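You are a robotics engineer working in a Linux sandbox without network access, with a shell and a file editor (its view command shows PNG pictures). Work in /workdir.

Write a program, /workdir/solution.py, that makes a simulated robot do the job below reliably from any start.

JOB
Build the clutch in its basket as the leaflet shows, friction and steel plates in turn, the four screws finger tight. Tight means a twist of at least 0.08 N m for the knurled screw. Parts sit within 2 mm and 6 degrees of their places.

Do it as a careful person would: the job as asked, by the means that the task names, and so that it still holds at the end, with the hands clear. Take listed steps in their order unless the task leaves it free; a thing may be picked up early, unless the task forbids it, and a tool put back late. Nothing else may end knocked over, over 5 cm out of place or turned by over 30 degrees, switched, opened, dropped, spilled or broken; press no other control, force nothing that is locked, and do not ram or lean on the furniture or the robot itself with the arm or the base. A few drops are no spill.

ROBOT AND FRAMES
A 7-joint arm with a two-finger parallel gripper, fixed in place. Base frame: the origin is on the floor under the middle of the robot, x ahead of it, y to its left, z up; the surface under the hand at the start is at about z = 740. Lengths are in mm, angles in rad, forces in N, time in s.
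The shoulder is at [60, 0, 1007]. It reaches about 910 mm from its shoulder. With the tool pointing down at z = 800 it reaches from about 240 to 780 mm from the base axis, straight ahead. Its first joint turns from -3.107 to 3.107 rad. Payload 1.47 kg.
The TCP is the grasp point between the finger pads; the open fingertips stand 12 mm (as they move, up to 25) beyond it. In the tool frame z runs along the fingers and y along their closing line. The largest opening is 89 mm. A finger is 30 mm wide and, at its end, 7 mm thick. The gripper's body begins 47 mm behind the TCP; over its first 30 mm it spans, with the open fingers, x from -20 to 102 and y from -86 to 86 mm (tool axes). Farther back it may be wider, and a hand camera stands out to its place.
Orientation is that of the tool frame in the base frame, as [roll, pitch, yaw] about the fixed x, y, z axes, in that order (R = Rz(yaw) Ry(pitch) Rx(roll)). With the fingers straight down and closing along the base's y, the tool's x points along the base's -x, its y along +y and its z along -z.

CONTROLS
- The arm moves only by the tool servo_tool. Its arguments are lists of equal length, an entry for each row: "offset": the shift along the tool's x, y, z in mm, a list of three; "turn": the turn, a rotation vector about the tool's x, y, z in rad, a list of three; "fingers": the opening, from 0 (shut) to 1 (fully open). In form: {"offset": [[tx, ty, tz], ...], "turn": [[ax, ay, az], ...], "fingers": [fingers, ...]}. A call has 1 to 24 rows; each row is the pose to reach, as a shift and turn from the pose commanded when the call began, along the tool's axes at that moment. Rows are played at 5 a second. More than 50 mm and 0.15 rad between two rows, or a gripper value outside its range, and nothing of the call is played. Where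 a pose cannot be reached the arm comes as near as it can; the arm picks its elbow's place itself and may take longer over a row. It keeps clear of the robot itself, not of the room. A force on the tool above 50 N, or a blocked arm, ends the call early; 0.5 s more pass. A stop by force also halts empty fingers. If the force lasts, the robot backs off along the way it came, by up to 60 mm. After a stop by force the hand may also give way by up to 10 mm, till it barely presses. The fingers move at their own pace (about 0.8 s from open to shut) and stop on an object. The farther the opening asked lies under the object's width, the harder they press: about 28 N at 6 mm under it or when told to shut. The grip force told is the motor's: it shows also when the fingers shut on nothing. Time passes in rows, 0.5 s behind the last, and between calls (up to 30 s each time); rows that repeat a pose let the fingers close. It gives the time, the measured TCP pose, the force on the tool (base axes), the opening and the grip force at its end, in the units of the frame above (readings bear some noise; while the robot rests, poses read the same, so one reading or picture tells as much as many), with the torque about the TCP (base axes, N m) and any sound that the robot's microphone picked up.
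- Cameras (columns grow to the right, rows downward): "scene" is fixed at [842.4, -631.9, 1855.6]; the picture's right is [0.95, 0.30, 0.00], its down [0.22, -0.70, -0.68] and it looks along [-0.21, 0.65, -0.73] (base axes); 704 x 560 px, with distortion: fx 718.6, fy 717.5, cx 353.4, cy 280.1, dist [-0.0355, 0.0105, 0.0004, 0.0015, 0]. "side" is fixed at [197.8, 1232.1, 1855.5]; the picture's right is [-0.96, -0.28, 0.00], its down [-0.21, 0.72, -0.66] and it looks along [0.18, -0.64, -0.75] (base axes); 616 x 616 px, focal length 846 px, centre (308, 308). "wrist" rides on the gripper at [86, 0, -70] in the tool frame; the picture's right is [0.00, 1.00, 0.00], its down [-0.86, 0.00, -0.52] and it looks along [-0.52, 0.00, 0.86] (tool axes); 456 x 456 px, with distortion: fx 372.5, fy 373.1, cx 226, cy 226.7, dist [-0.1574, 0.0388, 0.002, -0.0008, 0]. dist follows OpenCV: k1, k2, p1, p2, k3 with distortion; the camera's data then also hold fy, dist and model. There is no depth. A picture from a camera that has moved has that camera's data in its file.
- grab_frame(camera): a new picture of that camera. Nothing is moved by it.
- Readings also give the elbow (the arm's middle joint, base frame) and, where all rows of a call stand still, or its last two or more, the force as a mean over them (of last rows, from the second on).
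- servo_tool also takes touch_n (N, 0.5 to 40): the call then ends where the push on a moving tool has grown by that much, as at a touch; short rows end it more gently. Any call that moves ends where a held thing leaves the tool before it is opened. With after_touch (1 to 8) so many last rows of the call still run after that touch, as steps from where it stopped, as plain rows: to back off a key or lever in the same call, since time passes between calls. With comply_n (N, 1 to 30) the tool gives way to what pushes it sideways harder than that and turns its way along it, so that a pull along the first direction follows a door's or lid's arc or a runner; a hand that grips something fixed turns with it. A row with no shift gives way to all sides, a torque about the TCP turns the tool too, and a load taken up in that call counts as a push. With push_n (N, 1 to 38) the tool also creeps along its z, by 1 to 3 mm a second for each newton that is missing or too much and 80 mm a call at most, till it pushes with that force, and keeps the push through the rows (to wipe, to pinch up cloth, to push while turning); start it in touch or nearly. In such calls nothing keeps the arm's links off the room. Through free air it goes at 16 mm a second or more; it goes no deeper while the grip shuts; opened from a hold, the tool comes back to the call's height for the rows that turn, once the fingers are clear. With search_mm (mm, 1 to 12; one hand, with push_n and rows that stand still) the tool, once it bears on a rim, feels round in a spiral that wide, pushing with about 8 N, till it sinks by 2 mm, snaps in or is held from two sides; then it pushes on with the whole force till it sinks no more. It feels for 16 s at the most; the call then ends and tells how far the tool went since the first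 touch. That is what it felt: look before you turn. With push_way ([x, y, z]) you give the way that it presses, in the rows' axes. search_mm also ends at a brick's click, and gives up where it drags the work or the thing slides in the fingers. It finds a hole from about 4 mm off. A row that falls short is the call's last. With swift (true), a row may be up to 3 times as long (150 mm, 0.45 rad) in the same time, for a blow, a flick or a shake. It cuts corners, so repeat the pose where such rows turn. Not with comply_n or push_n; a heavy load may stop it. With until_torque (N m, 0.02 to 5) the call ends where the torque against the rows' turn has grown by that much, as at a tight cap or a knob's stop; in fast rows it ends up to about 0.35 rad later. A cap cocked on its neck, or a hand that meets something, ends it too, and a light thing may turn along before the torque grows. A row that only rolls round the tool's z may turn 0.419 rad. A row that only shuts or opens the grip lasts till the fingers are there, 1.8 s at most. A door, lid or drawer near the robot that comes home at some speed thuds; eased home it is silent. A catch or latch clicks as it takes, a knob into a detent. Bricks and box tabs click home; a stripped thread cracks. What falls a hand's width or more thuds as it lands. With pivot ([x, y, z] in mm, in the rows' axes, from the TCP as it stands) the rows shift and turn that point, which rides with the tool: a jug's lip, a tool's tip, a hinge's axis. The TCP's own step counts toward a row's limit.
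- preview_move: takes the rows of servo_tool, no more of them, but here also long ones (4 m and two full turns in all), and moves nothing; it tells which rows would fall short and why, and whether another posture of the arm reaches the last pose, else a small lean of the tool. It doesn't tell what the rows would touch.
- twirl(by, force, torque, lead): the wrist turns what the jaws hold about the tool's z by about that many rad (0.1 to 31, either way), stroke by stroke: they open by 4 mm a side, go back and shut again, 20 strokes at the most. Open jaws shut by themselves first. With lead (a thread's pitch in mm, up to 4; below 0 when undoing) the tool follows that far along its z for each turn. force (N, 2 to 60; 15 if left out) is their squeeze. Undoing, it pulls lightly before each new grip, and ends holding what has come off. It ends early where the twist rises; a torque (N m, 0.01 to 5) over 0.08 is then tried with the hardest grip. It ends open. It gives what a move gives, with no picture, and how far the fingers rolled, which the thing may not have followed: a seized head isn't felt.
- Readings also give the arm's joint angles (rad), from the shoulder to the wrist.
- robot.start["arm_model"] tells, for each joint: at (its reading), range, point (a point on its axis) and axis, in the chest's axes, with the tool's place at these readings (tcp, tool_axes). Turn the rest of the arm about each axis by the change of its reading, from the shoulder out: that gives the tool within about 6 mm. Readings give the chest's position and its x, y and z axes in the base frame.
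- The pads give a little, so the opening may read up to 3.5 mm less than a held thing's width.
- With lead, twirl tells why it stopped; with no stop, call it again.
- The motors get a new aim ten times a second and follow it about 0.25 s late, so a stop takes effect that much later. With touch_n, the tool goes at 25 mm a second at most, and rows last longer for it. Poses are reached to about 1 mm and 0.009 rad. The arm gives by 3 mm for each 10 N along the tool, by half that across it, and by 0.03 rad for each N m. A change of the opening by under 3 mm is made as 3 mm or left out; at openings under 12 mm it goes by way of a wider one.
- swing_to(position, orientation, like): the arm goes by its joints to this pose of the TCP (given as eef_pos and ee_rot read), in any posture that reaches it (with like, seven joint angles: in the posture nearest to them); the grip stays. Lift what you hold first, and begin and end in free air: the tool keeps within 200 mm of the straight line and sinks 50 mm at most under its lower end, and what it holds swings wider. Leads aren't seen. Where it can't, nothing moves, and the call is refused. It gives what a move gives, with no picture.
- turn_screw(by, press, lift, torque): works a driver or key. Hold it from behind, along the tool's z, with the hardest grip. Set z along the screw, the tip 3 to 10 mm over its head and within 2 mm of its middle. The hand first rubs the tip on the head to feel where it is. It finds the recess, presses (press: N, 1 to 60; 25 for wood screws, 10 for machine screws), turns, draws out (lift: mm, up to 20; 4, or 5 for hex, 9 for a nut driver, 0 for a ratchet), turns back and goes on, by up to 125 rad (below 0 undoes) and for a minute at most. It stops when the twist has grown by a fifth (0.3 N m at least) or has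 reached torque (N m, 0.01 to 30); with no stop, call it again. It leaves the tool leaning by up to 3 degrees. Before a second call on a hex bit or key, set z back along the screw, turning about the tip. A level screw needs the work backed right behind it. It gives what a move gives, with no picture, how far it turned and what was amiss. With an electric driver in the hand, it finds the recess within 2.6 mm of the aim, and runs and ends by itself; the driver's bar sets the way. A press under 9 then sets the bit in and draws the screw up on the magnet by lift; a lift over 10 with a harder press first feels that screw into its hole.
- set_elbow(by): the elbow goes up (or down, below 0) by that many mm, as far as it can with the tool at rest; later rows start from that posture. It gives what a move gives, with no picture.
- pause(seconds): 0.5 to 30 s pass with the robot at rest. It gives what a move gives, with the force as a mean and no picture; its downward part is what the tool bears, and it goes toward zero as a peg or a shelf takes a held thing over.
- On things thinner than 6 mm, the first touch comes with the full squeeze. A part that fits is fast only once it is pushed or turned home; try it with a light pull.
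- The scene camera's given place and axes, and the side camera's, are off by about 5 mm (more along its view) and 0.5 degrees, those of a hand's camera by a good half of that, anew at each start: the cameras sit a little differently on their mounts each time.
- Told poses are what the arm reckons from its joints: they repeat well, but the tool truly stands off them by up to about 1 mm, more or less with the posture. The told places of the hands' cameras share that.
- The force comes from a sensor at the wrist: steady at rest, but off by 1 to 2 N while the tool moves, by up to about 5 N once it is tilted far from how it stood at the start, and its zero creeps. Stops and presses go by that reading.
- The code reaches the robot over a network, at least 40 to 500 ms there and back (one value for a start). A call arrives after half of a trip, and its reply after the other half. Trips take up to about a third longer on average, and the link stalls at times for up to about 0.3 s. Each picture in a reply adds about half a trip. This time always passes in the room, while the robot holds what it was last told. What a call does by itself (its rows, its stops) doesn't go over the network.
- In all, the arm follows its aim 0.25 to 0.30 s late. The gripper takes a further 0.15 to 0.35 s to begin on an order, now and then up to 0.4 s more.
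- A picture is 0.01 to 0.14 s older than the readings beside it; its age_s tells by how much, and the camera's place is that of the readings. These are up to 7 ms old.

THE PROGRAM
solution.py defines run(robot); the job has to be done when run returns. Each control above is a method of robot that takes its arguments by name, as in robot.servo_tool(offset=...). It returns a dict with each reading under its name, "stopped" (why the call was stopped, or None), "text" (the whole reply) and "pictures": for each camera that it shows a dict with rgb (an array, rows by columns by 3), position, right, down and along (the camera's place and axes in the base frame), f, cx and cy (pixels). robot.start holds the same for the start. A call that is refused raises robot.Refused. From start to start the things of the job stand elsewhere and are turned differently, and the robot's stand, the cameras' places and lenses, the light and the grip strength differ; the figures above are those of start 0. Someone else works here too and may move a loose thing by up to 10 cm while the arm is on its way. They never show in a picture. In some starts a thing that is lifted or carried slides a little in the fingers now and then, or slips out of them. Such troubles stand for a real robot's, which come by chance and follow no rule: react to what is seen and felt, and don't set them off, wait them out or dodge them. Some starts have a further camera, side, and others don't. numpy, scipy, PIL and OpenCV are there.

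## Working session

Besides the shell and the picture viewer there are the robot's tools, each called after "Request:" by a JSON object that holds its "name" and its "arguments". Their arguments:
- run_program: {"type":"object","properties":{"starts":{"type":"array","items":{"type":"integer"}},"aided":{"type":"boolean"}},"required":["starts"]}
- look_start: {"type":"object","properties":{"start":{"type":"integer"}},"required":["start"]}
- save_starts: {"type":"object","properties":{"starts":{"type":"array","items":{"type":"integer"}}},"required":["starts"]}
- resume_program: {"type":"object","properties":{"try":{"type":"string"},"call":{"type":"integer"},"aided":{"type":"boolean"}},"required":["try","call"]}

Start 0 reads:
clock: 0.0
eef_pos: [119.2, 490.5, 1095.7]
ee_rot: [-3.142, 0.0, 3.141]
wrist_force: [0.0, 0.0, 0.0]
ft_torque: [0.0, 0.0, 0.0]
finger_gap: 88.8
grasp_force: 0.1
joint angles: [1.44, 0.059, 0.01, 1.6, 0.0, 1.482, -1.691]
elbow: [69.1, 69.0, 1295.9]
chest position: [-0.1, -0.1, 1007.0]
chest axes: [[1.0, 0.0, 0.0], [0.0, 1.0, 0.0], [0.0, 0.0, 1.0]]
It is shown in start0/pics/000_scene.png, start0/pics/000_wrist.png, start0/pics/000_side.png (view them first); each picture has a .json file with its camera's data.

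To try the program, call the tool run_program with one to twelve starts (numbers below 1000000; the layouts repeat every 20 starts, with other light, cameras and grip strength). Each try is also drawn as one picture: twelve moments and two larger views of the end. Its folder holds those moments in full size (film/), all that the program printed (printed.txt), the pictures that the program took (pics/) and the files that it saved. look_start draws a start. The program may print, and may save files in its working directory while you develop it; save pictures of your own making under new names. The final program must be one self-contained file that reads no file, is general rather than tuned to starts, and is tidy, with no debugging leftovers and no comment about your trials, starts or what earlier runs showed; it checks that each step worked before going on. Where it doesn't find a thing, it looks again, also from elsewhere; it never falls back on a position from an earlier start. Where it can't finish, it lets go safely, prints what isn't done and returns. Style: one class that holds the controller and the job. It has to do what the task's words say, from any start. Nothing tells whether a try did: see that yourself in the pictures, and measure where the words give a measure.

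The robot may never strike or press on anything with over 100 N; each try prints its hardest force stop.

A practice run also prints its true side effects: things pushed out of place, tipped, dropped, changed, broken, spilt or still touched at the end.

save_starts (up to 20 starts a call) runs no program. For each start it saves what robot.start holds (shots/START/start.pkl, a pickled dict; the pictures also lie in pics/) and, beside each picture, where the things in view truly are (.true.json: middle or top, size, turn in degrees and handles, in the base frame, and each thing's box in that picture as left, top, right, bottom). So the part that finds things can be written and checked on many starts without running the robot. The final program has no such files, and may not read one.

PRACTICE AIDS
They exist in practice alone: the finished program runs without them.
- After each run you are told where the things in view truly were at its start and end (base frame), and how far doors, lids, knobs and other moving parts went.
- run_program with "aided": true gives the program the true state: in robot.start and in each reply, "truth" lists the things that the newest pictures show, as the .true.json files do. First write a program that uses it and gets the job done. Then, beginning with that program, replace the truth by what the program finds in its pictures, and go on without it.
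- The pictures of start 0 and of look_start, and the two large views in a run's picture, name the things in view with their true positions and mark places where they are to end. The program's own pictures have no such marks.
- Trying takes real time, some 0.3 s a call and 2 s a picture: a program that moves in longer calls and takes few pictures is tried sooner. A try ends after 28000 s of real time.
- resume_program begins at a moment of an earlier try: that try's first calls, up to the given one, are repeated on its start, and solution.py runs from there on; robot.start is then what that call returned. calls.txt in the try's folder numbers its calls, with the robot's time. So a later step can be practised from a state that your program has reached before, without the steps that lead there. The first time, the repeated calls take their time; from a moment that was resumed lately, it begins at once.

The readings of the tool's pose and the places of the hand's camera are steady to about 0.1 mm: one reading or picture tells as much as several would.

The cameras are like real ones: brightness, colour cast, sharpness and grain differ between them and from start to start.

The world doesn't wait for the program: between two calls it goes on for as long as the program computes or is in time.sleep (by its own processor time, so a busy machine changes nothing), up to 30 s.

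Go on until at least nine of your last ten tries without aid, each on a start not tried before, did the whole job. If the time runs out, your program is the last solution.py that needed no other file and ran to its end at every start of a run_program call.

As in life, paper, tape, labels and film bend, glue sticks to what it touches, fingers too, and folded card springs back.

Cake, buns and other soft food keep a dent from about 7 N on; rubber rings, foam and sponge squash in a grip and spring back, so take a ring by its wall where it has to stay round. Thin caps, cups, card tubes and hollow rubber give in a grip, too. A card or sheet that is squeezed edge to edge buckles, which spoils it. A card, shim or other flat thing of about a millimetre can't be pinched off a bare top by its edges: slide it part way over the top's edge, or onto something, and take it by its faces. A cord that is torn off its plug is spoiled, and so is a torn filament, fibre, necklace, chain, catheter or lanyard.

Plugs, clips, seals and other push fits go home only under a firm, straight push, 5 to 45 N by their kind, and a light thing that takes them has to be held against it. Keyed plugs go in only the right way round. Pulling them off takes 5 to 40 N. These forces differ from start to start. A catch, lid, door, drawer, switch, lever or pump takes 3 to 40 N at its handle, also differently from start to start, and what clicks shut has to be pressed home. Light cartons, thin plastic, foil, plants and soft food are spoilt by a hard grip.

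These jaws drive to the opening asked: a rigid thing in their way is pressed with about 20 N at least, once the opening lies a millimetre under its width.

```bash
cd /workdir; ls -laR . | head -50; cat start0/pics/*.json; nproc; free -g; python3 -V; pip list 2>/dev/null
```

```text
.:
total 16
drwxr-xr-x  4 agent agent 4096 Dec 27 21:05 .
drwxr-xr-x 22 root  root  4096 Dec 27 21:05 ..
drwxr-xr-x  2 agent agent 4096 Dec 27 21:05 pics
drwxr-xr-x  3 agent agent 4096 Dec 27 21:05 start0

./pics:
total 8
drwxr-xr-x 2 agent agent 4096 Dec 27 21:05 .
drwxr-xr-x 4 agent agent 4096 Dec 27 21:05 ..

./start0:
total 12
drwxr-xr-x 3 agent agent 4096 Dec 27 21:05 .
drwxr-xr-x 4 agent agent 4096 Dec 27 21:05 ..
drwxr-xr-x 2 agent agent 4096 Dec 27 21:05 pics

./start0/pics:
total 1452
drwxr-xr-x 2 agent agent   4096 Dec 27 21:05 .
drwxr-xr-x 3 agent agent   4096 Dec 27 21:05 ..
-rw-r--r-- 1 agent agent    273 Jan  1  1970 000_scene.json
-rw-r--r-- 1 agent agent 608080 Jan  1  1970 000_scene.png
-rw-r--r-- 1 agent agent    195 Jan  1  1970 000_side.json
-rw-r--r-- 1 agent agent 540467 Jan  1  1970 000_side.png
-rw-r--r-- 1 agent agent    267 Jan  1  1970 000_wrist.json
-rw-r--r-- 1 agent agent 313929 Jan  1  1970 000_wrist.png
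{"position": [842.4, -631.9, 1855.6], "right": [0.954, 0.2999, 0.0], "down": [0.2186, -0.6953, -0.6847], "along": [-0.2053, 0.6532, -0.7288], "f": 718.6, "cx": 353.4, "cy": 280.1, "fy": 717.5, "dist": [-0.0355, 0.0105, 0.0004, 0.0015, 0], "model": "radial", "age_s": 0.073}{"position": [197.8, 1232.1, 1855.5], "right": [-0.9607, -0.2777, 0.0], "down": [-0.208, 0.7195, -0.6626], "along": [0.184, -0.6365, -0.749], "f": 846.2, "cx": 308.0, "cy": 308.0, "age_s": 0.069}{"position": [33.2, 491.4, 1165.6], "right": [0.0004, 1.0, -0.0], "down": [0.8554, -0.0003, 0.518], "along": [0.518, -0.0002, -0.8554], "f": 372.5, "cx": 226.0, "cy": 226.7, "fy": 373.1, "dist": [-0.1574, 0.0388, 0.002, -0.0008, 0], "model": "radial", "age_s": 0.042}2
               total        used        free      shared  buff/cache   available
Mem:               3           0           3           0           0           3
Swap:              0           0           0
Python 3.13.15
```

View /workdir/start0/pics/000_scene.png

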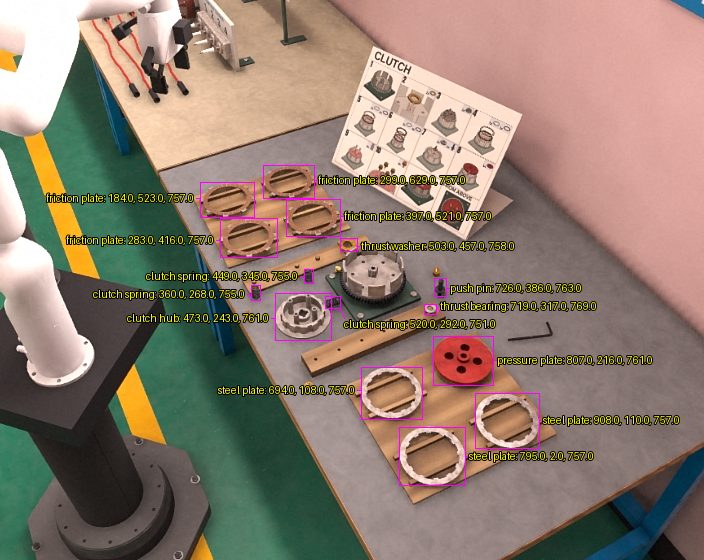

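View /workdir/start0/pics/000_wrist.png

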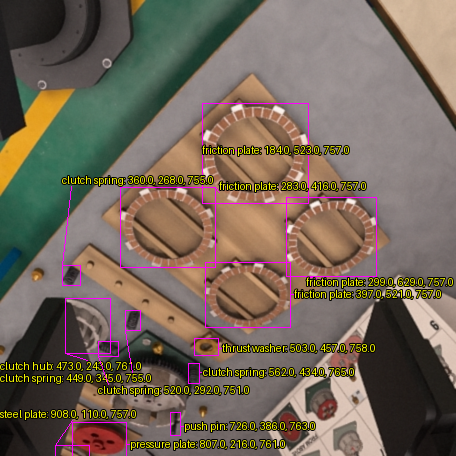

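View /workdir/start0/pics/000_side.png

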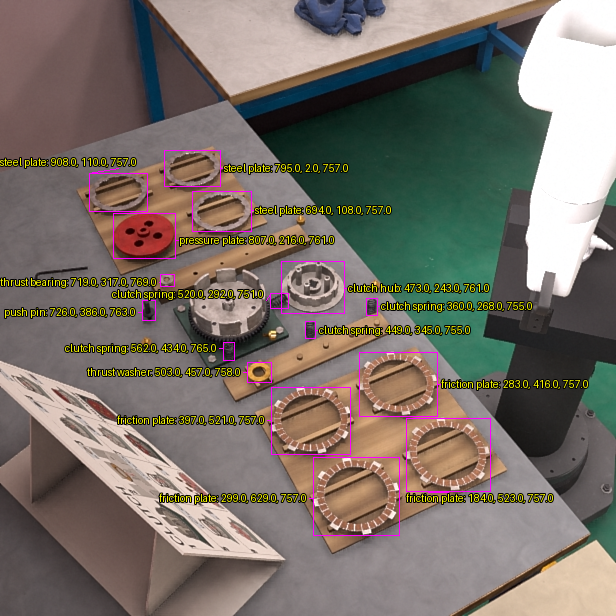

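Request:
{"name": "save_starts", "arguments": {"starts": [0,1,2,3,4,5,6,7,8,9,10,11,12,13,14,15,16,17,18,19]}}

```text
shots/0: start.pkl, pics/000_scene.true.json, pics/000_wrist.true.json, pics/000_side.true.json
shots/1: start.pkl, pics/000_scene.true.json, pics/000_wrist.true.json, pics/000_side.true.json
shots/2: start.pkl, pics/000_scene.true.json, pics/000_wrist.true.json, pics/000_side.true.json
shots/3: start.pkl, pics/000_scene.true.json, pics/000_wrist.true.json, pics/000_side.true.json
shots/4: start.pkl, pics/000_scene.true.json, pics/000_wrist.true.json, pics/000_side.true.json
shots/5: start.pkl, pics/000_scene.true.json, pics/000_wrist.true.json, pics/000_side.true.json
shots/6: start.pkl, pics/000_scene.true.json, pics/000_wrist.true.json, pics/000_side.true.json
shots/7: start.pkl, pics/000_scene.true.json, pics/000_wrist.true.json, pics/000_side.true.json
shots/8: start.pkl, pics/000_scene.true.json, pics/000_wrist.true.json, pics/000_side.true.json
shots/9: start.pkl, pics/000_scene.true.json, pics/000_wrist.true.json, pics/000_side.true.json
shots/10: start.pkl, pics/000_scene.true.json, pics/000_wrist.true.json, pics/000_side.true.json
shots/11: start.pkl, pics/000_scene.true.json, pics/000_wrist.true.json, pics/000_side.true.json
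shots/12: start.pkl, pics/000_scene.true.json, pics/000_wrist.true.json, pics/000_side.true.json
shots/13: start.pkl, pics/000_scene.true.json, pics/000_wrist.true.json, pics/000_side.true.json
shots/14: start.pkl, pics/000_scene.true.json, pics/000_wrist.true.json, pics/000_side.true.json
shots/15: start.pkl, pics/000_scene.true.json, pics/000_wrist.true.json, pics/000_side.true.json
shots/16: start.pkl, pics/000_scene.true.json, pics/000_wrist.true.json, pics/000_side.true.json
shots/17: start.pkl, pics/000_scene.true.json, pics/000_wrist.true.json, pics/000_side.true.json
shots/18: start.pkl, pics/000_scene.true.json, pics/000_wrist.true.json, pics/000_side.true.json
shots/19: start.pkl, pics/000_scene.true.json, pics/000_wrist.true.json, pics/000_side.true.json
```

```bash
cd /workdir; ls -R shots | head -40; python3 -c "
import numpy, scipy, cv2, PIL
print(numpy.__version__, scipy.__version__, cv2.__version__, PIL.__version__)"; python3 -c "import matplotlib; print(matplotlib.__version__)"; python3 -c "import torch"; python3 -c "import sklearn"; which gcc g++
```

```text
shots:
0
1
10
11
12
13
14
15
16
17
18
19
2
3
4
5
6
7
8
9

shots/0:
pics
start.pkl

shots/0/pics:
000_scene.json
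000_scene.png
000_scene.true.json
000_side.json
000_side.png
000_side.true.json
000_wrist.json
000_wrist.png
000_wrist.true.json

shots/1:
pics
start.pkl
2.3.5 1.16.1 4.12.0 12.3.0Traceback (most recent call last):
  File "<string>", line 1, in <module>
    import matplotlib; print(matplotlib.__version__)
    ^^^^^^^^^^^^^^^^^
ModuleNotFoundError: No module named 'matplotlib'
Traceback (most recent call last):
  File "<string>", line 1, in <module>
    import torch
ModuleNotFoundError: No module named 'torch'
Traceback (most recent call last):
  File "<string>", line 1, in <module>
    import sklearn
ModuleNotFoundError: No module named 'sklearn'
which: no gcc in (/usr/local/sbin:/usr/local/bin:/usr/sbin:/usr/bin:/sbin:/bin)
which: no g++ in (/usr/local/sbin:/usr/local/bin:/usr/sbin:/usr/bin:/sbin:/bin)
```

```bash
cd /workdir; for c in scene wrist side; do echo $c; python3 -c "
import json
d=json.load(open('shots/0/pics/000_$c.true.json'))
if isinstance(d,list):
  for x in d: print(x)
else:
  for k,v in d.items():
    if isinstance(v,list):
      print(k)
      for x in v: print('  ',x)
    else: print(k,v)
"; done; python3 -c "
import pickle
d=pickle.load(open('shots/0/start.pkl','rb'))
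for k,v in d.items():
  if k=='pictures':
    for c,p in v.items(): print(c,{a:(b if a!='rgb' else b.shape) for a,b in p.items()})
  else: print(k,':',v)
"; ls shots/*/pics | grep -c side.png
```

```text
scene
time_s 0.0
things
   {'name': 'thrust washer', 'centre': [503.0, 457.0, 758.0], 'size': [38.0, 38.0, 3.0], 'yaw': -45.0, 'tilt': 0, 'foot_top_z': [757.0, 760.0], 'box': [340, 238, 357, 251]}
   {'name': 'clutch hub', 'centre': [473.0, 243.0, 761.0], 'size': [112.0, 112.0, 42.0], 'yaw': -142.0, 'tilt': 0, 'foot_top_z': [740.0, 782.0], 'box': [275, 293, 331, 340]}
   {'name': 'friction plate', 'centre': [184.0, 523.0, 757.0], 'size': [125.0, 125.0, 3.0], 'yaw': -25.0, 'tilt': 0, 'foot_top_z': [756.0, 759.0], 'box': [200, 182, 254, 217]}
   {'name': 'steel plate', 'centre': [694.0, 108.0, 757.0], 'size': [113.0, 113.0, 2.0], 'yaw': -46.0, 'tilt': 0, 'foot_top_z': [756.0, 758.0], 'box': [361, 367, 422, 419]}
   {'name': 'friction plate', 'centre': [283.0, 416.0, 757.0], 'size': [125.0, 125.0, 3.0], 'yaw': -21.0, 'tilt': 0, 'foot_top_z': [756.0, 759.0], 'box': [220, 218, 277, 257]}
   {'name': 'steel plate', 'centre': [795.0, 2.0, 757.0], 'size': [113.0, 113.0, 2.0], 'yaw': -39.0, 'tilt': 0, 'foot_top_z': [756.0, 758.0], 'box': [399, 427, 465, 485]}
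   {'name': 'friction plate', 'centre': [299.0, 629.0, 757.0], 'size': [125.0, 125.0, 3.0], 'yaw': -17.0, 'tilt': 0, 'foot_top_z': [756.0, 759.0], 'box': [263, 165, 314, 198]}
   {'name': 'steel plate', 'centre': [908.0, 110.0, 757.0], 'size': [113.0, 113.0, 2.0], 'yaw': -32.0, 'tilt': 0, 'foot_top_z': [756.0, 758.0], 'box': [475, 393, 539, 448]}
   {'name': 'friction plate', 'centre': [397.0, 521.0, 757.0], 'size': [125.0, 125.0, 3.0], 'yaw': -13.0, 'tilt': 0, 'foot_top_z': [756.0, 759.0], 'box': [286, 199, 340, 236]}
   {'name': 'push pin', 'centre': [726.0, 386.0, 763.0], 'size': [22.0, 22.0, 46.0], 'yaw': -107.0, 'tilt': 0, 'foot_top_z': [740.0, 786.0], 'box': [434, 278, 446, 296]}
   {'name': 'thrust bearing', 'centre': [719.0, 317.0, 769.0], 'size': [24.0, 24.0, 5.0], 'yaw': -45.0, 'tilt': 0, 'foot_top_z': [767.0, 772.0], 'box': [424, 304, 436, 314]}
   {'name': 'pressure plate', 'centre': [807.0, 216.0, 761.0], 'size': [113.0, 113.0, 30.0], 'yaw': -41.0, 'tilt': 0, 'foot_top_z': [746.0, 776.0], 'box': [433, 336, 493, 385]}
   {'name': 'clutch spring', 'centre': [449.0, 345.0, 755.0], 'size': [17.0, 17.0, 30.0], 'yaw': 54.0, 'tilt': 0, 'foot_top_z': [740.0, 770.0], 'box': [304, 269, 313, 283]}
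   {'name': 'clutch spring', 'centre': [562.0, 434.0, 765.0], 'size': [17.0, 17.0, 30.0], 'yaw': 96.0, 'tilt': 0, 'foot_top_z': [750.0, 780.0]}
   {'name': 'clutch spring', 'centre': [520.0, 292.0, 751.0], 'size': [17.0, 17.0, 30.0], 'yaw': 139.0, 'tilt': 81, 'foot_top_z': [738.0, 763.0], 'box': [325, 296, 340, 308]}
   {'name': 'clutch spring', 'centre': [360.0, 268.0, 755.0], 'size': [17.0, 17.0, 30.0], 'yaw': 86.0, 'tilt': 0, 'foot_top_z': [740.0, 770.0], 'box': [251, 285, 260, 300]}
wrist
time_s 0.0
things
   {'name': 'thrust washer', 'centre': [503.0, 457.0, 758.0], 'size': [38.0, 38.0, 3.0], 'yaw': -45.0, 'tilt': 0, 'foot_top_z': [757.0, 760.0], 'box': [194, 338, 218, 355]}
   {'name': 'clutch hub', 'centre': [473.0, 243.0, 761.0], 'size': [112.0, 112.0, 42.0], 'yaw': -142.0, 'tilt': 0, 'foot_top_z': [740.0, 782.0], 'box': [65, 298, 110, 353]}
   {'name': 'friction plate', 'centre': [184.0, 523.0, 757.0], 'size': [125.0, 125.0, 3.0], 'yaw': -25.0, 'tilt': 0, 'foot_top_z': [756.0, 759.0], 'box': [202, 103, 308, 203]}
   {'name': 'steel plate', 'centre': [694.0, 108.0, 757.0], 'size': [113.0, 113.0, 2.0], 'yaw': -46.0, 'tilt': 0, 'foot_top_z': [756.0, 758.0]}
   {'name': 'friction plate', 'centre': [283.0, 416.0, 757.0], 'size': [125.0, 125.0, 3.0], 'yaw': -21.0, 'tilt': 0, 'foot_top_z': [756.0, 759.0], 'box': [120, 187, 215, 267]}
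   {'name': 'steel plate', 'centre': [795.0, 2.0, 757.0], 'size': [113.0, 113.0, 2.0], 'yaw': -39.0, 'tilt': 0, 'foot_top_z': [756.0, 758.0]}
   {'name': 'friction plate', 'centre': [299.0, 629.0, 757.0], 'size': [125.0, 125.0, 3.0], 'yaw': -17.0, 'tilt': 0, 'foot_top_z': [756.0, 759.0], 'box': [286, 197, 376, 276]}
   {'name': 'steel plate', 'centre': [908.0, 110.0, 757.0], 'size': [113.0, 113.0, 2.0], 'yaw': -32.0, 'tilt': 0, 'foot_top_z': [756.0, 758.0], 'box': [55, 445, 89, 468]}
   {'name': 'friction plate', 'centre': [397.0, 521.0, 757.0], 'size': [125.0, 125.0, 3.0], 'yaw': -13.0, 'tilt': 0, 'foot_top_z': [756.0, 759.0], 'box': [205, 262, 290, 327]}
   {'name': 'push pin', 'centre': [726.0, 386.0, 763.0], 'size': [22.0, 22.0, 46.0], 'yaw': -107.0, 'tilt': 0, 'foot_top_z': [740.0, 786.0], 'box': [170, 412, 180, 435]}
   {'name': 'thrust bearing', 'centre': [719.0, 317.0, 769.0], 'size': [24.0, 24.0, 5.0], 'yaw': -45.0, 'tilt': 0, 'foot_top_z': [767.0, 772.0]}
   {'name': 'pressure plate', 'centre': [807.0, 216.0, 761.0], 'size': [113.0, 113.0, 30.0], 'yaw': -41.0, 'tilt': 0, 'foot_top_z': [746.0, 776.0], 'box': [72, 422, 126, 456]}
   {'name': 'clutch spring', 'centre': [449.0, 345.0, 755.0], 'size': [17.0, 17.0, 30.0], 'yaw': 54.0, 'tilt': 0, 'foot_top_z': [740.0, 770.0], 'box': [125, 310, 140, 330]}
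   {'name': 'clutch spring', 'centre': [562.0, 434.0, 765.0], 'size': [17.0, 17.0, 30.0], 'yaw': 96.0, 'tilt': 0, 'foot_top_z': [750.0, 780.0], 'box': [188, 363, 199, 383]}
   {'name': 'clutch spring', 'centre': [520.0, 292.0, 751.0], 'size': [17.0, 17.0, 30.0], 'yaw': 139.0, 'tilt': 81, 'foot_top_z': [738.0, 763.0], 'box': [98, 341, 118, 356]}
   {'name': 'clutch spring', 'centre': [360.0, 268.0, 755.0], 'size': [17.0, 17.0, 30.0], 'yaw': 86.0, 'tilt': 0, 'foot_top_z': [740.0, 770.0], 'box': [62, 265, 80, 285]}
side
time_s 0.0
things
   {'name': 'thrust washer', 'centre': [503.0, 457.0, 758.0], 'size': [38.0, 38.0, 3.0], 'yaw': -45.0, 'tilt': 0, 'foot_top_z': [757.0, 760.0], 'box': [247, 362, 271, 382]}
   {'name': 'clutch hub', 'centre': [473.0, 243.0, 761.0], 'size': [112.0, 112.0, 42.0], 'yaw': -142.0, 'tilt': 0, 'foot_top_z': [740.0, 782.0], 'box': [281, 261, 344, 313]}
   {'name': 'friction plate', 'centre': [184.0, 523.0, 757.0], 'size': [125.0, 125.0, 3.0], 'yaw': -25.0, 'tilt': 0, 'foot_top_z': [756.0, 759.0], 'box': [406, 418, 490, 491]}
   {'name': 'steel plate', 'centre': [694.0, 108.0, 757.0], 'size': [113.0, 113.0, 2.0], 'yaw': -46.0, 'tilt': 0, 'foot_top_z': [756.0, 758.0], 'box': [192, 191, 251, 231]}
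   {'name': 'friction plate', 'centre': [283.0, 416.0, 757.0], 'size': [125.0, 125.0, 3.0], 'yaw': -21.0, 'tilt': 0, 'foot_top_z': [756.0, 759.0], 'box': [359, 352, 437, 416]}
   {'name': 'steel plate', 'centre': [795.0, 2.0, 757.0], 'size': [113.0, 113.0, 2.0], 'yaw': -39.0, 'tilt': 0, 'foot_top_z': [756.0, 758.0], 'box': [164, 150, 220, 186]}
   {'name': 'friction plate', 'centre': [299.0, 629.0, 757.0], 'size': [125.0, 125.0, 3.0], 'yaw': -17.0, 'tilt': 0, 'foot_top_z': [756.0, 759.0], 'box': [313, 457, 399, 535]}
   {'name': 'steel plate', 'centre': [908.0, 110.0, 757.0], 'size': [113.0, 113.0, 2.0], 'yaw': -32.0, 'tilt': 0, 'foot_top_z': [756.0, 758.0], 'box': [89, 173, 147, 211]}
   {'name': 'friction plate', 'centre': [397.0, 521.0, 757.0], 'size': [125.0, 125.0, 3.0], 'yaw': -13.0, 'tilt': 0, 'foot_top_z': [756.0, 759.0], 'box': [271, 387, 350, 454]}
   {'name': 'push pin', 'centre': [726.0, 386.0, 763.0], 'size': [22.0, 22.0, 46.0], 'yaw': -107.0, 'tilt': 0, 'foot_top_z': [740.0, 786.0], 'box': [142, 300, 155, 320]}
   {'name': 'thrust bearing', 'centre': [719.0, 317.0, 769.0], 'size': [24.0, 24.0, 5.0], 'yaw': -45.0, 'tilt': 0, 'foot_top_z': [767.0, 772.0], 'box': [160, 274, 174, 286]}
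   {'name': 'pressure plate', 'centre': [807.0, 216.0, 761.0], 'size': [113.0, 113.0, 30.0], 'yaw': -41.0, 'tilt': 0, 'foot_top_z': [746.0, 776.0], 'box': [113, 213, 175, 258]}
   {'name': 'clutch spring', 'centre': [449.0, 345.0, 755.0], 'size': [17.0, 17.0, 30.0], 'yaw': 54.0, 'tilt': 0, 'foot_top_z': [740.0, 770.0], 'box': [305, 321, 315, 338]}
   {'name': 'clutch spring', 'centre': [562.0, 434.0, 765.0], 'size': [17.0, 17.0, 30.0], 'yaw': 96.0, 'tilt': 0, 'foot_top_z': [750.0, 780.0], 'box': [223, 342, 234, 360]}
   {'name': 'clutch spring', 'centre': [520.0, 292.0, 751.0], 'size': [17.0, 17.0, 30.0], 'yaw': 139.0, 'tilt': 81, 'foot_top_z': [738.0, 763.0], 'box': [270, 293, 288, 308]}
   {'name': 'clutch spring', 'centre': [360.0, 268.0, 755.0], 'size': [17.0, 17.0, 30.0], 'yaw': 86.0, 'tilt': 0, 'foot_top_z': [740.0, 770.0], 'box': [366, 298, 377, 315]}
stopped : None
text : clock: 0.0
eef_pos: [119.2, 490.5, 1095.7]
ee_rot: [-3.142, 0.0, 3.141]
wrist_force: [0.0, 0.0, 0.0]
ft_torque: [0.0, 0.0, 0.0]
finger_gap: 88.8
grasp_force: 0.1
joint angles: [1.44, 0.059, 0.01, 1.6, 0.0, 1.482, -1.691]
elbow: [69.1, 69.0, 1295.9]
chest position: [-0.1, -0.1, 1007.0]
chest axes: [[1.0, 0.0, 0.0], [0.0, 1.0, 0.0], [0.0, 0.0, 1.0]]
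clock : 0.0
eef_pos : [119.2, 490.5, 1095.7]
ee_rot : [-3.142, 0.0, 3.141]
wrist_force : [0.0, 0.0, 0.0]
ft_torque : [0.0, 0.0, 0.0]
finger_gap : 88.8
grasp_force : 0.1
joint angles : [1.44, 0.059, 0.01, 1.6, 0.0, 1.482, -1.691]
elbow : [69.1, 69.0, 1295.9]
chest position : [-0.1, -0.1, 1007.0]
chest axes : [[1.0, 0.0, 0.0], [0.0, 1.0, 0.0], [0.0, 0.0, 1.0]]
scene {'position': array([ 842.4, -631.9, 1855.6]), 'right': array([0.954 , 0.2999, 0.    ]), 'down': array([ 0.2186, -0.6953, -0.6847]), 'along': array([-0.2053,  0.6532, -0.7288]), 'f': 718.6, 'cx': 353.4, 'cy': 280.1, 'fy': 717.5, 'dist': array([-0.0355,  0.0105,  0.0004,  0.0015,  0.    ]), 'model': 'radial', 'age_s': 0.073, 'rgb': (560, 704, 3)}
wrist {'position': array([  33.2,  491.4, 1165.6]), 'right': array([ 4.e-04,  1.e+00, -0.e+00]), 'down': array([ 8.554e-01, -3.000e-04,  5.180e-01]), 'along': array([ 5.180e-01, -2.000e-04, -8.554e-01]), 'f': 372.5, 'cx': 226.0, 'cy': 226.7, 'fy': 373.1, 'dist': array([-0.1574,  0.0388,  0.002 , -0.0008,  0.    ]), 'model': 'radial', 'age_s': 0.042, 'rgb': (456, 456, 3)}
side {'position': array([ 197.8, 1232.1, 1855.5]), 'right': array([-0.9607, -0.2777,  0.    ]), 'down': array([-0.208 ,  0.7195, -0.6626]), 'along': array([ 0.184 , -0.6365, -0.749 ]), 'f': 846.2, 'cx': 308.0, 'cy': 308.0, 'age_s': 0.069, 'rgb': (616, 616, 3)}
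arm_model : {'at': [1.43955, 0.06004, 0.01117, 1.60064, -0.00052, 1.48126, -1.69122], 'range': [[-3.05433, 3.05433], [-2.02458, 2.05949], [-3.05433, 3.05433], [-0.05236, 3.15905], [-3.05433, 3.05433], [-1.65806, 3.10669], [-3.05433, 3.05433]], 'point': [[60.0, 0.0, 0.0], [60.0, 0.0, 0.0], [62.3, 17.4, 292.5], [68.6, 69.4, 289.3], [110.3, 415.0, 335.8], [110.3, 415.0, 335.8], [119.4, 490.4, 238.7]], 'axis': [[0.0, 0.0, 1.0], [-0.9914, 0.1308, 0.0], [0.0078, 0.0594, 0.9982], [-0.9928, 0.1197, 0.0007], [0.1192, 0.9888, -0.0898], [-0.9928, 0.1197, 0.0002], [-0.0003, -0.0003, -1.0]], 'slides': [False, False, False, False, False, False, False], 'tcp': [119.3, 490.4, 88.9], 'tool_axes': [[-1.0, -0.0005, 0.0003], [-0.0005, 1.0, -0.0003], [-0.0003, -0.0003, -1.0]]}
20
```

View /workdir/shots/0/pics/000_scene.png

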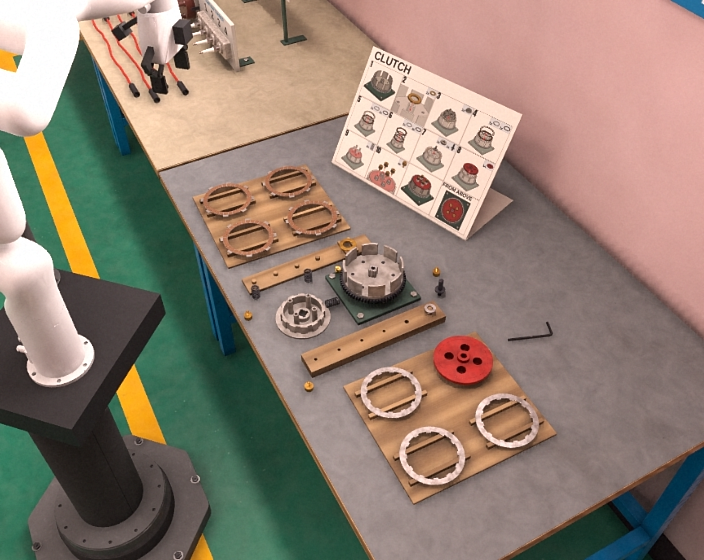

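```bash
cd /workdir; mkdir -p v; python3 -c "
from PIL import Image
import numpy as np
for k in range(5):
  W=Image.new('RGB',(704*2,560*2))
  for i in range(4):
    im=Image.open(f'shots/{k*4+i}/pics/000_scene.png'); W.paste(im,((i%2)*704,(i//2)*560))
  W.save(f'v/m{k}.png')
"
python3 -c "
import json,pickle
for s in range(20):
  d=pickle.load(open(f'shots/{s}/start.pkl','rb'))
  t=json.load(open(f'shots/{s}/pics/000_scene.true.json'))
  print(s,d['eef_pos'],d['ee_rot'],d['chest position'],list(d['pictures']),d['pictures']['scene']['rgb'].shape,d['pictures']['wrist']['rgb'].shape, d['pictures']['scene']['position'], d['pictures']['wrist']['f'])
  print('   ',[ (x['name'][:2]+x['name'].split()[-1][:3],*[int(v) for v in x['centre']],x['tilt']) for x in t['things']])
"
```

```text
0 [119.2, 490.5, 1095.7] [-3.142, 0.0, 3.141] [-0.1, -0.1, 1007.0] ['scene', 'wrist', 'side'] (560, 704, 3) (456, 456, 3) [ 842.4 -631.9 1855.6] 372.5
    [('thwas', 503, 457, 758, 0), ('clhub', 473, 243, 761, 0), ('frpla', 184, 523, 757, 0), ('stpla', 694, 108, 757, 0), ('frpla', 283, 416, 757, 0), ('stpla', 795, 2, 757, 0), ('frpla', 299, 629, 757, 0), ('stpla', 908, 110, 757, 0), ('frpla', 397, 521, 757, 0), ('pupin', 726, 386, 763, 0), ('thbea', 719, 317, 769, 0), ('prpla', 807, 216, 761, 0), ('clspr', 449, 345, 755, 0), ('clspr', 562, 434, 765, 0), ('clspr', 520, 292, 751, 81), ('clspr', 360, 268, 755, 0)]
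1 [75.3, 389.2, 1111.1] [-3.141, 0.0, -3.138] [0.1, 0.0, 1006.9] ['scene', 'wrist', 'side'] (560, 704, 3) (456, 456, 3) [ 724.7 -810.7 1756. ] 372.5
    [('thwas', 467, 351, 758, 0), ('clhub', 428, 120, 761, 0), ('frpla', 147, 394, 757, 0), ('stpla', 604, -19, 757, 0), ('frpla', 250, 290, 757, 0), ('stpla', 707, -121, 757, 0), ('frpla', 257, 504, 757, 0), ('stpla', 817, -10, 757, 0), ('frpla', 361, 401, 757, 0), ('pupin', 554, -113, 763, 0), ('thbea', 662, 188, 769, 0), ('prpla', 713, 92, 761, 0), ('clspr', 412, 243, 755, 0), ('clspr', 345, 168, 749, 90), ('clspr', 564, 175, 765, 0), ('clspr', 650, 366, 755, 0)]
2 [475.1, 243.6, 1077.9] [3.141, 0.0, -3.141] [-0.1, -0.1, 1006.8] ['scene', 'wrist', 'side'] (560, 704, 3) (456, 456, 3) [ 441.2 -498.  1651. ] 372.5
    [('thwas', 397, 422, 758, 0), ('clhub', 366, 215, 761, 0), ('frpla', 73, 480, 757, 0), ('stpla', 533, 6, 757, 0), ('frpla', 182, 383, 757, 0), ('stpla', 635, -99, 757, 0), ('frpla', 176, 597, 757, 0), ('stpla', 746, 10, 757, 0), ('frpla', 285, 500, 757, 0), ('pupin', 629, 322, 763, 0), ('thbea', 611, 248, 769, 0), ('prpla', 644, 115, 761, 0), ('clspr', 216, 211, 755, 0), ('clspr', 332, 279, 748, 90), ('clspr', 554, 349, 765, 0), ('clspr', 281, 280, 763, 0)]
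3 [390.9, -24.6, 1072.9] [-3.141, -0.002, -3.141] [0.1, -0.0, 1007.0] ['scene', 'wrist', 'side'] (560, 704, 3) (456, 456, 3) [ 687.3 -306.1 1730.2] 372.5
    [('thwas', 503, 458, 758, 0), ('clhub', 463, 222, 761, 0), ('frpla', 196, 507, 757, 0), ('stpla', 666, 32, 757, 0), ('frpla', 301, 406, 757, 0), ('stpla', 777, -63, 757, 0), ('frpla', 305, 619, 757, 0), ('stpla', 878, 56, 757, 0), ('frpla', 410, 518, 757, 0), ('pupin', 726, 415, 763, 0), ('thbea', 794, 373, 769, 0), ('prpla', 767, 151, 761, 0), ('clspr', 468, 328, 749, 90), ('clspr', 664, 429, 755, 0), ('clspr', 390, 312, 763, 0), ('clspr', 512, 415, 753, 71)]
4 [366.3, 388.3, 1089.4] [3.142, 0.0, 3.142] [0.0, -0.1, 1007.0] ['scene', 'wrist', 'side'] (560, 704, 3) (456, 456, 3) [ 879.3 -400.  1491.3] 372.5
    [('thwas', 467, 493, 758, 0), ('clhub', 441, 284, 761, 0), ('frpla', 148, 545, 757, 0), ('stpla', 610, 122, 757, 0), ('frpla', 252, 443, 757, 0), ('stpla', 716, 21, 757, 0), ('frpla', 258, 656, 757, 0), ('stpla', 824, 134, 757, 0), ('frpla', 362, 554, 757, 0), ('pupin', 793, 386, 763, 0), ('thbea', 674, 349, 769, 0), ('prpla', 718, 235, 761, 0), ('clspr', 503, 81, 755, 0), ('clspr', 449, 418, 755, 0), ('clspr', 381, 377, 763, 0), ('clspr', 681, 431, 755, 0)]
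5 [396.0, 239.4, 1116.6] [3.142, 0.0, -3.141] [0.0, -0.1, 1007.0] ['scene', 'wrist', 'side'] (560, 704, 3) (456, 456, 3) [ 895.1 -520.5 1516.7] 372.5
    [('thwas', 544, 366, 758, 0), ('clhub', 478, 92, 761, 0), ('frpla', 213, 426, 757, 0), ('stpla', 672, -28, 757, 0), ('frpla', 318, 325, 757, 0), ('stpla', 776, -131, 757, 0), ('frpla', 321, 538, 757, 0), ('stpla', 886, -21, 757, 0), ('frpla', 426, 437, 757, 0), ('pupin', 673, 379, 763, 0), ('thbea', 741, 192, 769, 0), ('prpla', 783, 83, 761, 0), ('clspr', 561, 164, 755, 0), ('clspr', 419, 182, 748, 90), ('clspr', 450, 213, 749, 90), ('clspr', 703, 322, 748, 90)]
6 [112.2, 342.7, 1114.9] [-3.142, 0.0, 3.142] [-0.1, 0.1, 1007.1] ['scene', 'wrist', 'side'] (560, 704, 3) (456, 456, 3) [ 457.1 -464.2 1451.9] 372.5
    [('thwas', 364, 517, 758, 0), ('clhub', 296, 280, 761, 0), ('frpla', 41, 588, 757, 0), ('stpla', 490, 148, 757, 0), ('frpla', 154, 496, 757, 0), ('stpla', 586, 38, 757, 0), ('frpla', 140, 709, 757, 0), ('stpla', 704, 140, 757, 0), ('frpla', 253, 617, 757, 0), ('pupin', 706, 324, 763, 0), ('thbea', 547, 364, 769, 0), ('prpla', 608, 251, 761, 0), ('clspr', 352, 384, 755, 0), ('clspr', 327, 462, 763, 0), ('clspr', 194, 346, 763, 0), ('clspr', 508, 525, 755, 0)]
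7 [390.7, 25.0, 1067.0] [-3.141, 0.0, -3.14] [-0.2, -0.2, 1006.9] ['scene', 'wrist', 'side'] (560, 704, 3) (456, 456, 3) [ 778.5 -495.4 1574.5] 372.5
    [('thwas', 538, 351, 758, 0), ('clhub', 485, 146, 761, 0), ('frpla', 232, 417, 757, 0), ('stpla', 672, -28, 757, 0), ('frpla', 329, 308, 757, 0), ('stpla', 776, -131, 757, 0), ('frpla', 349, 521, 757, 0), ('stpla', 886, -21, 757, 0), ('frpla', 446, 412, 757, 0), ('pupin', 646, 156, 763, 0), ('thbea', 741, 192, 769, 0), ('prpla', 783, 83, 761, 0), ('clspr', 513, 243, 755, 0), ('clspr', 439, 70, 755, 0), ('clspr', 696, 279, 765, 0), ('clspr', 390, 137, 749, 90)]
8 [378.3, 99.4, 1071.6] [3.141, 0.0, -3.14] [-0.1, -0.1, 1007.0] ['scene', 'wrist', 'side'] (560, 704, 3) (456, 456, 3) [ 935.3 -245.6 1670.3] 372.5
    [('thwas', 503, 458, 758, 0), ('clhub', 462, 230, 761, 0), ('frpla', 179, 542, 757, 0), ('stpla', 688, 114, 757, 0), ('frpla', 270, 428, 757, 0), ('stpla', 793, 12, 757, 0), ('frpla', 300, 640, 757, 0), ('stpla', 902, 124, 757, 0), ('frpla', 392, 526, 757, 0), ('pupin', 634, 495, 763, 0), ('thbea', 706, 298, 769, 0), ('prpla', 797, 226, 761, 0), ('clspr', 321, 249, 755, 0), ('clspr', 558, 462, 753, 71), ('clspr', 422, 149, 755, 0), ('clspr', 650, 439, 748, 90)]
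9 [410.4, 328.8, 1086.9] [3.142, 0.0, -3.141] [0.1, -0.0, 1007.2] ['scene', 'wrist', 'side'] (560, 704, 3) (456, 456, 3) [ 419.3 -459.6 1608.9] 372.5
    [('thwas', 396, 422, 758, 0), ('clhub', 366, 193, 761, 0), ('frpla', 78, 499, 757, 0), ('stpla', 531, 43, 757, 0), ('frpla', 174, 389, 757, 0), ('stpla', 634, -60, 757, 0), ('frpla', 196, 601, 757, 0), ('stpla', 745, 50, 757, 0), ('frpla', 291, 491, 757, 0), ('pupin', 674, 281, 763, 0), ('thbea', 600, 263, 769, 0), ('prpla', 641, 153, 761, 0), ('clspr', 264, 279, 763, 0), ('clspr', 543, 261, 757, 48), ('clspr', 422, 399, 753, 69), ('clspr', 566, 450, 755, 0)]
10 [22.4, 368.2, 1109.1] [3.14, 0.002, -3.14] [-0.0, -0.0, 1007.1] ['scene', 'wrist', 'side'] (560, 704, 3) (456, 456, 3) [ 483.7 -654.6 1443.2] 372.5
    [('thwas', 397, 422, 758, 0), ('clhub', 368, 210, 761, 0), ('frpla', 71, 480, 757, 0), ('stpla', 528, 15, 757, 0), ('frpla', 186, 390, 757, 0), ('stpla', 638, -81, 757, 0), ('frpla', 166, 603, 757, 0), ('stpla', 740, 36, 757, 0), ('frpla', 281, 514, 757, 0), ('pupin', 591, 327, 763, 0), ('thbea', 600, 263, 769, 0), ('prpla', 630, 132, 761, 0), ('clspr', 278, 178, 755, 0), ('clspr', 472, 206, 748, 90), ('clspr', 408, 266, 750, 82), ('clspr', 258, 219, 755, 0)]
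11 [358.9, 312.8, 1103.0] [-3.142, 0.0, 3.141] [0.1, -0.1, 1007.0] ['scene', 'wrist', 'side'] (560, 704, 3) (456, 456, 3) [ 745.2 -392.9 1538.5] 372.5
    [('thwas', 432, 528, 758, 0), ('clhub', 395, 305, 761, 0), ('frpla', 119, 592, 757, 0), ('stpla', 603, 123, 757, 0), ('frpla', 218, 484, 757, 0), ('stpla', 715, 30, 757, 0), ('frpla', 234, 697, 757, 0), ('stpla', 814, 151, 757, 0), ('frpla', 333, 589, 757, 0), ('pupin', 660, 470, 763, 0), ('thbea', 678, 377, 769, 0), ('prpla', 721, 269, 761, 0), ('clspr', 248, 343, 755, 0), ('clspr', 476, 521, 753, 71), ('clspr', 424, 384, 749, 90), ('clspr', 435, 451, 765, 0)]
12 [364.7, 142.8, 1103.2] [-3.141, 0.0, -3.142] [-0.1, 0.0, 1007.0] ['scene', 'wrist', 'side'] (560, 704, 3) (456, 456, 3) [-224.8  389.8 1687.6] 372.5
    [('thwas', 432, 458, 758, 0), ('clhub', 384, 239, 761, 0), ('frpla', 97, 539, 757, 0), ('stpla', 574, 54, 757, 0), ('frpla', 191, 428, 757, 0), ('stpla', 673, -54, 757, 0), ('frpla', 216, 640, 757, 0), ('stpla', 788, 52, 757, 0), ('frpla', 310, 529, 757, 0), ('pupin', 848, 255, 763, 0), ('thbea', 649, 328, 769, 0), ('prpla', 690, 159, 761, 0), ('clspr', 273, 298, 763, 0), ('clspr', 348, 325, 755, 0), ('clspr', 469, 440, 756, 53), ('clspr', 368, 370, 763, 0)]
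13 [-162.9, 481.7, 1098.0] [3.141, 0.0, 3.141] [-0.1, 0.2, 1007.0] ['scene', 'wrist', 'side'] (560, 704, 3) (456, 456, 3) [ 978.   115.1 1514.3] 372.5
    [('thwas', 132, 579, 758, 0), ('clhub', 274, 406, 761, 0), ('frpla', -137, 397, 757, 0), ('stpla', 510, 423, 757, 0), ('frpla', 8, 386, 757, 0), ('stpla', 656, 432, 757, 0), ('frpla', -125, 553, 757, 0), ('stpla', 646, 588, 757, 0), ('frpla', 21, 541, 757, 0), ('pupin', 455, 309, 763, 0), ('thbea', 388, 610, 769, 0), ('prpla', 501, 579, 761, 0), ('clspr', 351, 524, 757, 42), ('clspr', 169, 685, 755, 0), ('clspr', 165, 324, 755, 0), ('clspr', 295, 300, 755, 0)]
14 [363.4, 391.4, 1110.7] [-3.14, -0.002, 3.14] [-0.0, 0.0, 1006.9] ['scene', 'wrist', 'side'] (560, 704, 3) (456, 456, 3) [ 847.1 -602.5 1510.9] 372.5
    [('thwas', 538, 351, 758, 0), ('clhub', 498, 130, 761, 0), ('frpla', 192, 426, 757, 0), ('stpla', 699, -22, 757, 0), ('frpla', 294, 321, 757, 0), ('stpla', 802, -125, 757, 0), ('frpla', 304, 534, 757, 0), ('stpla', 912, -14, 757, 0), ('frpla', 406, 429, 757, 0), ('pupin', 757, 277, 763, 0), ('thbea', 733, 171, 769, 0), ('prpla', 808, 88, 761, 0), ('clspr', 385, 113, 755, 0), ('clspr', 423, 182, 749, 90), ('clspr', 491, 233, 748, 90), ('clspr', 544, 296, 755, 0)]
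15 [370.1, 128.1, 1097.7] [-3.141, 0.0, -3.142] [0.1, -0.0, 1007.1] ['scene', 'wrist', 'side'] (560, 704, 3) (456, 456, 3) [-141.9  363.5 1717.1] 372.5
    [('thwas', 432, 387, 758, 0), ('clhub', 404, 157, 761, 0), ('frpla', 131, 443, 757, 0), ('stpla', 597, -4, 757, 0), ('frpla', 234, 340, 757, 0), ('stpla', 702, -106, 757, 0), ('frpla', 241, 554, 757, 0), ('stpla', 811, 6, 757, 0), ('frpla', 344, 450, 757, 0), ('pupin', 539, 436, 763, 0), ('thbea', 651, 201, 769, 0), ('prpla', 706, 107, 761, 0), ('clspr', 337, 228, 755, 0), ('clspr', 398, 251, 749, 90), ('clspr', 535, 170, 748, 90), ('clspr', 93, 324, 755, 0)]
16 [472.2, 38.8, 1068.4] [-3.142, 0.0, -3.141] [-0.1, 0.1, 1007.0] ['scene', 'wrist', 'side'] (560, 704, 3) (456, 456, 3) [-150.2  554.9 1664.6] 372.5
    [('thwas', 467, 422, 758, 0), ('clhub', 450, 194, 761, 0), ('frpla', 143, 489, 757, 0), ('stpla', 607, 46, 757, 0), ('frpla', 247, 387, 757, 0), ('stpla', 704, -63, 757, 0), ('frpla', 252, 601, 757, 0), ('stpla', 820, 41, 757, 0), ('frpla', 356, 498, 757, 0), ('pupin', 781, 269, 763, 0), ('thbea', 670, 263, 769, 0), ('prpla', 723, 150, 761, 0), ('clspr', 348, 244, 755, 0), ('clspr', 577, 224, 757, 44), ('clspr', 671, 399, 755, 0), ('clspr', 692, 315, 755, 0)]
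17 [224.6, 338.2, 1018.4] [3.141, 0.002, -3.141] [-0.0, -0.2, 1006.9] ['scene', 'wrist', 'side'] (560, 704, 3) (456, 456, 3) [ 904.3 -444.1 1464. ] 372.5
    [('thwas', 467, 422, 758, 0), ('clhub', 453, 197, 761, 0), ('frpla', 149, 500, 757, 0), ('stpla', 606, 14, 757, 0), ('frpla', 246, 391, 757, 0), ('stpla', 720, -77, 757, 0), ('frpla', 266, 603, 757, 0), ('stpla', 818, 44, 757, 0), ('frpla', 363, 494, 757, 0), ('pupin', 686, 389, 763, 0), ('thbea', 670, 263, 769, 0), ('prpla', 704, 136, 761, 0), ('clspr', 308, 263, 763, 0), ('clspr', 453, 357, 753, 71), ('clspr', 630, 428, 755, 0), ('clspr', 359, 242, 755, 0)]
18 [243.6, 343.6, 1054.2] [-3.142, 0.0, 3.138] [0.0, -0.1, 1007.0] ['scene', 'wrist', 'side'] (560, 704, 3) (456, 456, 3) [-376.1  511.7 1458.6] 372.5
    [('thwas', 432, 387, 758, 0), ('clhub', 385, 168, 761, 0), ('frpla', 111, 434, 757, 0), ('stpla', 584, 11, 757, 0), ('frpla', 223, 340, 757, 0), ('stpla', 689, -90, 757, 0), ('frpla', 212, 554, 757, 0), ('stpla', 798, 22, 757, 0), ('frpla', 323, 460, 757, 0), ('pupin', 695, 328, 763, 0), ('thbea', 623, 204, 769, 0), ('prpla', 693, 123, 761, 0), ('clspr', 273, 228, 763, 0), ('clspr', 468, 370, 756, 51), ('clspr', 337, 230, 748, 90), ('clspr', 607, 392, 755, 0)]
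19 [101.1, 426.6, 1044.3] [-3.141, 0.0, 3.142] [-0.0, -0.1, 1006.9] ['scene', 'wrist', 'side'] (560, 704, 3) (456, 456, 3) [ 862.8 -536.  1445.2] 372.5
    [('thwas', 467, 422, 758, 0), ('clhub', 422, 223, 761, 0), ('frpla', 135, 527, 757, 0), ('stpla', 669, 93, 757, 0), ('frpla', 219, 407, 757, 0), ('stpla', 753, -26, 757, 0), ('frpla', 263, 616, 757, 0), ('stpla', 881, 64, 757, 0), ('frpla', 346, 497, 757, 0), ('pupin', 495, 171, 763, 0), ('thbea', 674, 253, 769, 0), ('prpla', 797, 183, 761, 0), ('clspr', 471, 134, 755, 0), ('clspr', 574, 499, 755, 0), ('clspr', 487, 396, 757, 40), ('clspr', 737, 353, 755, 0)]
```

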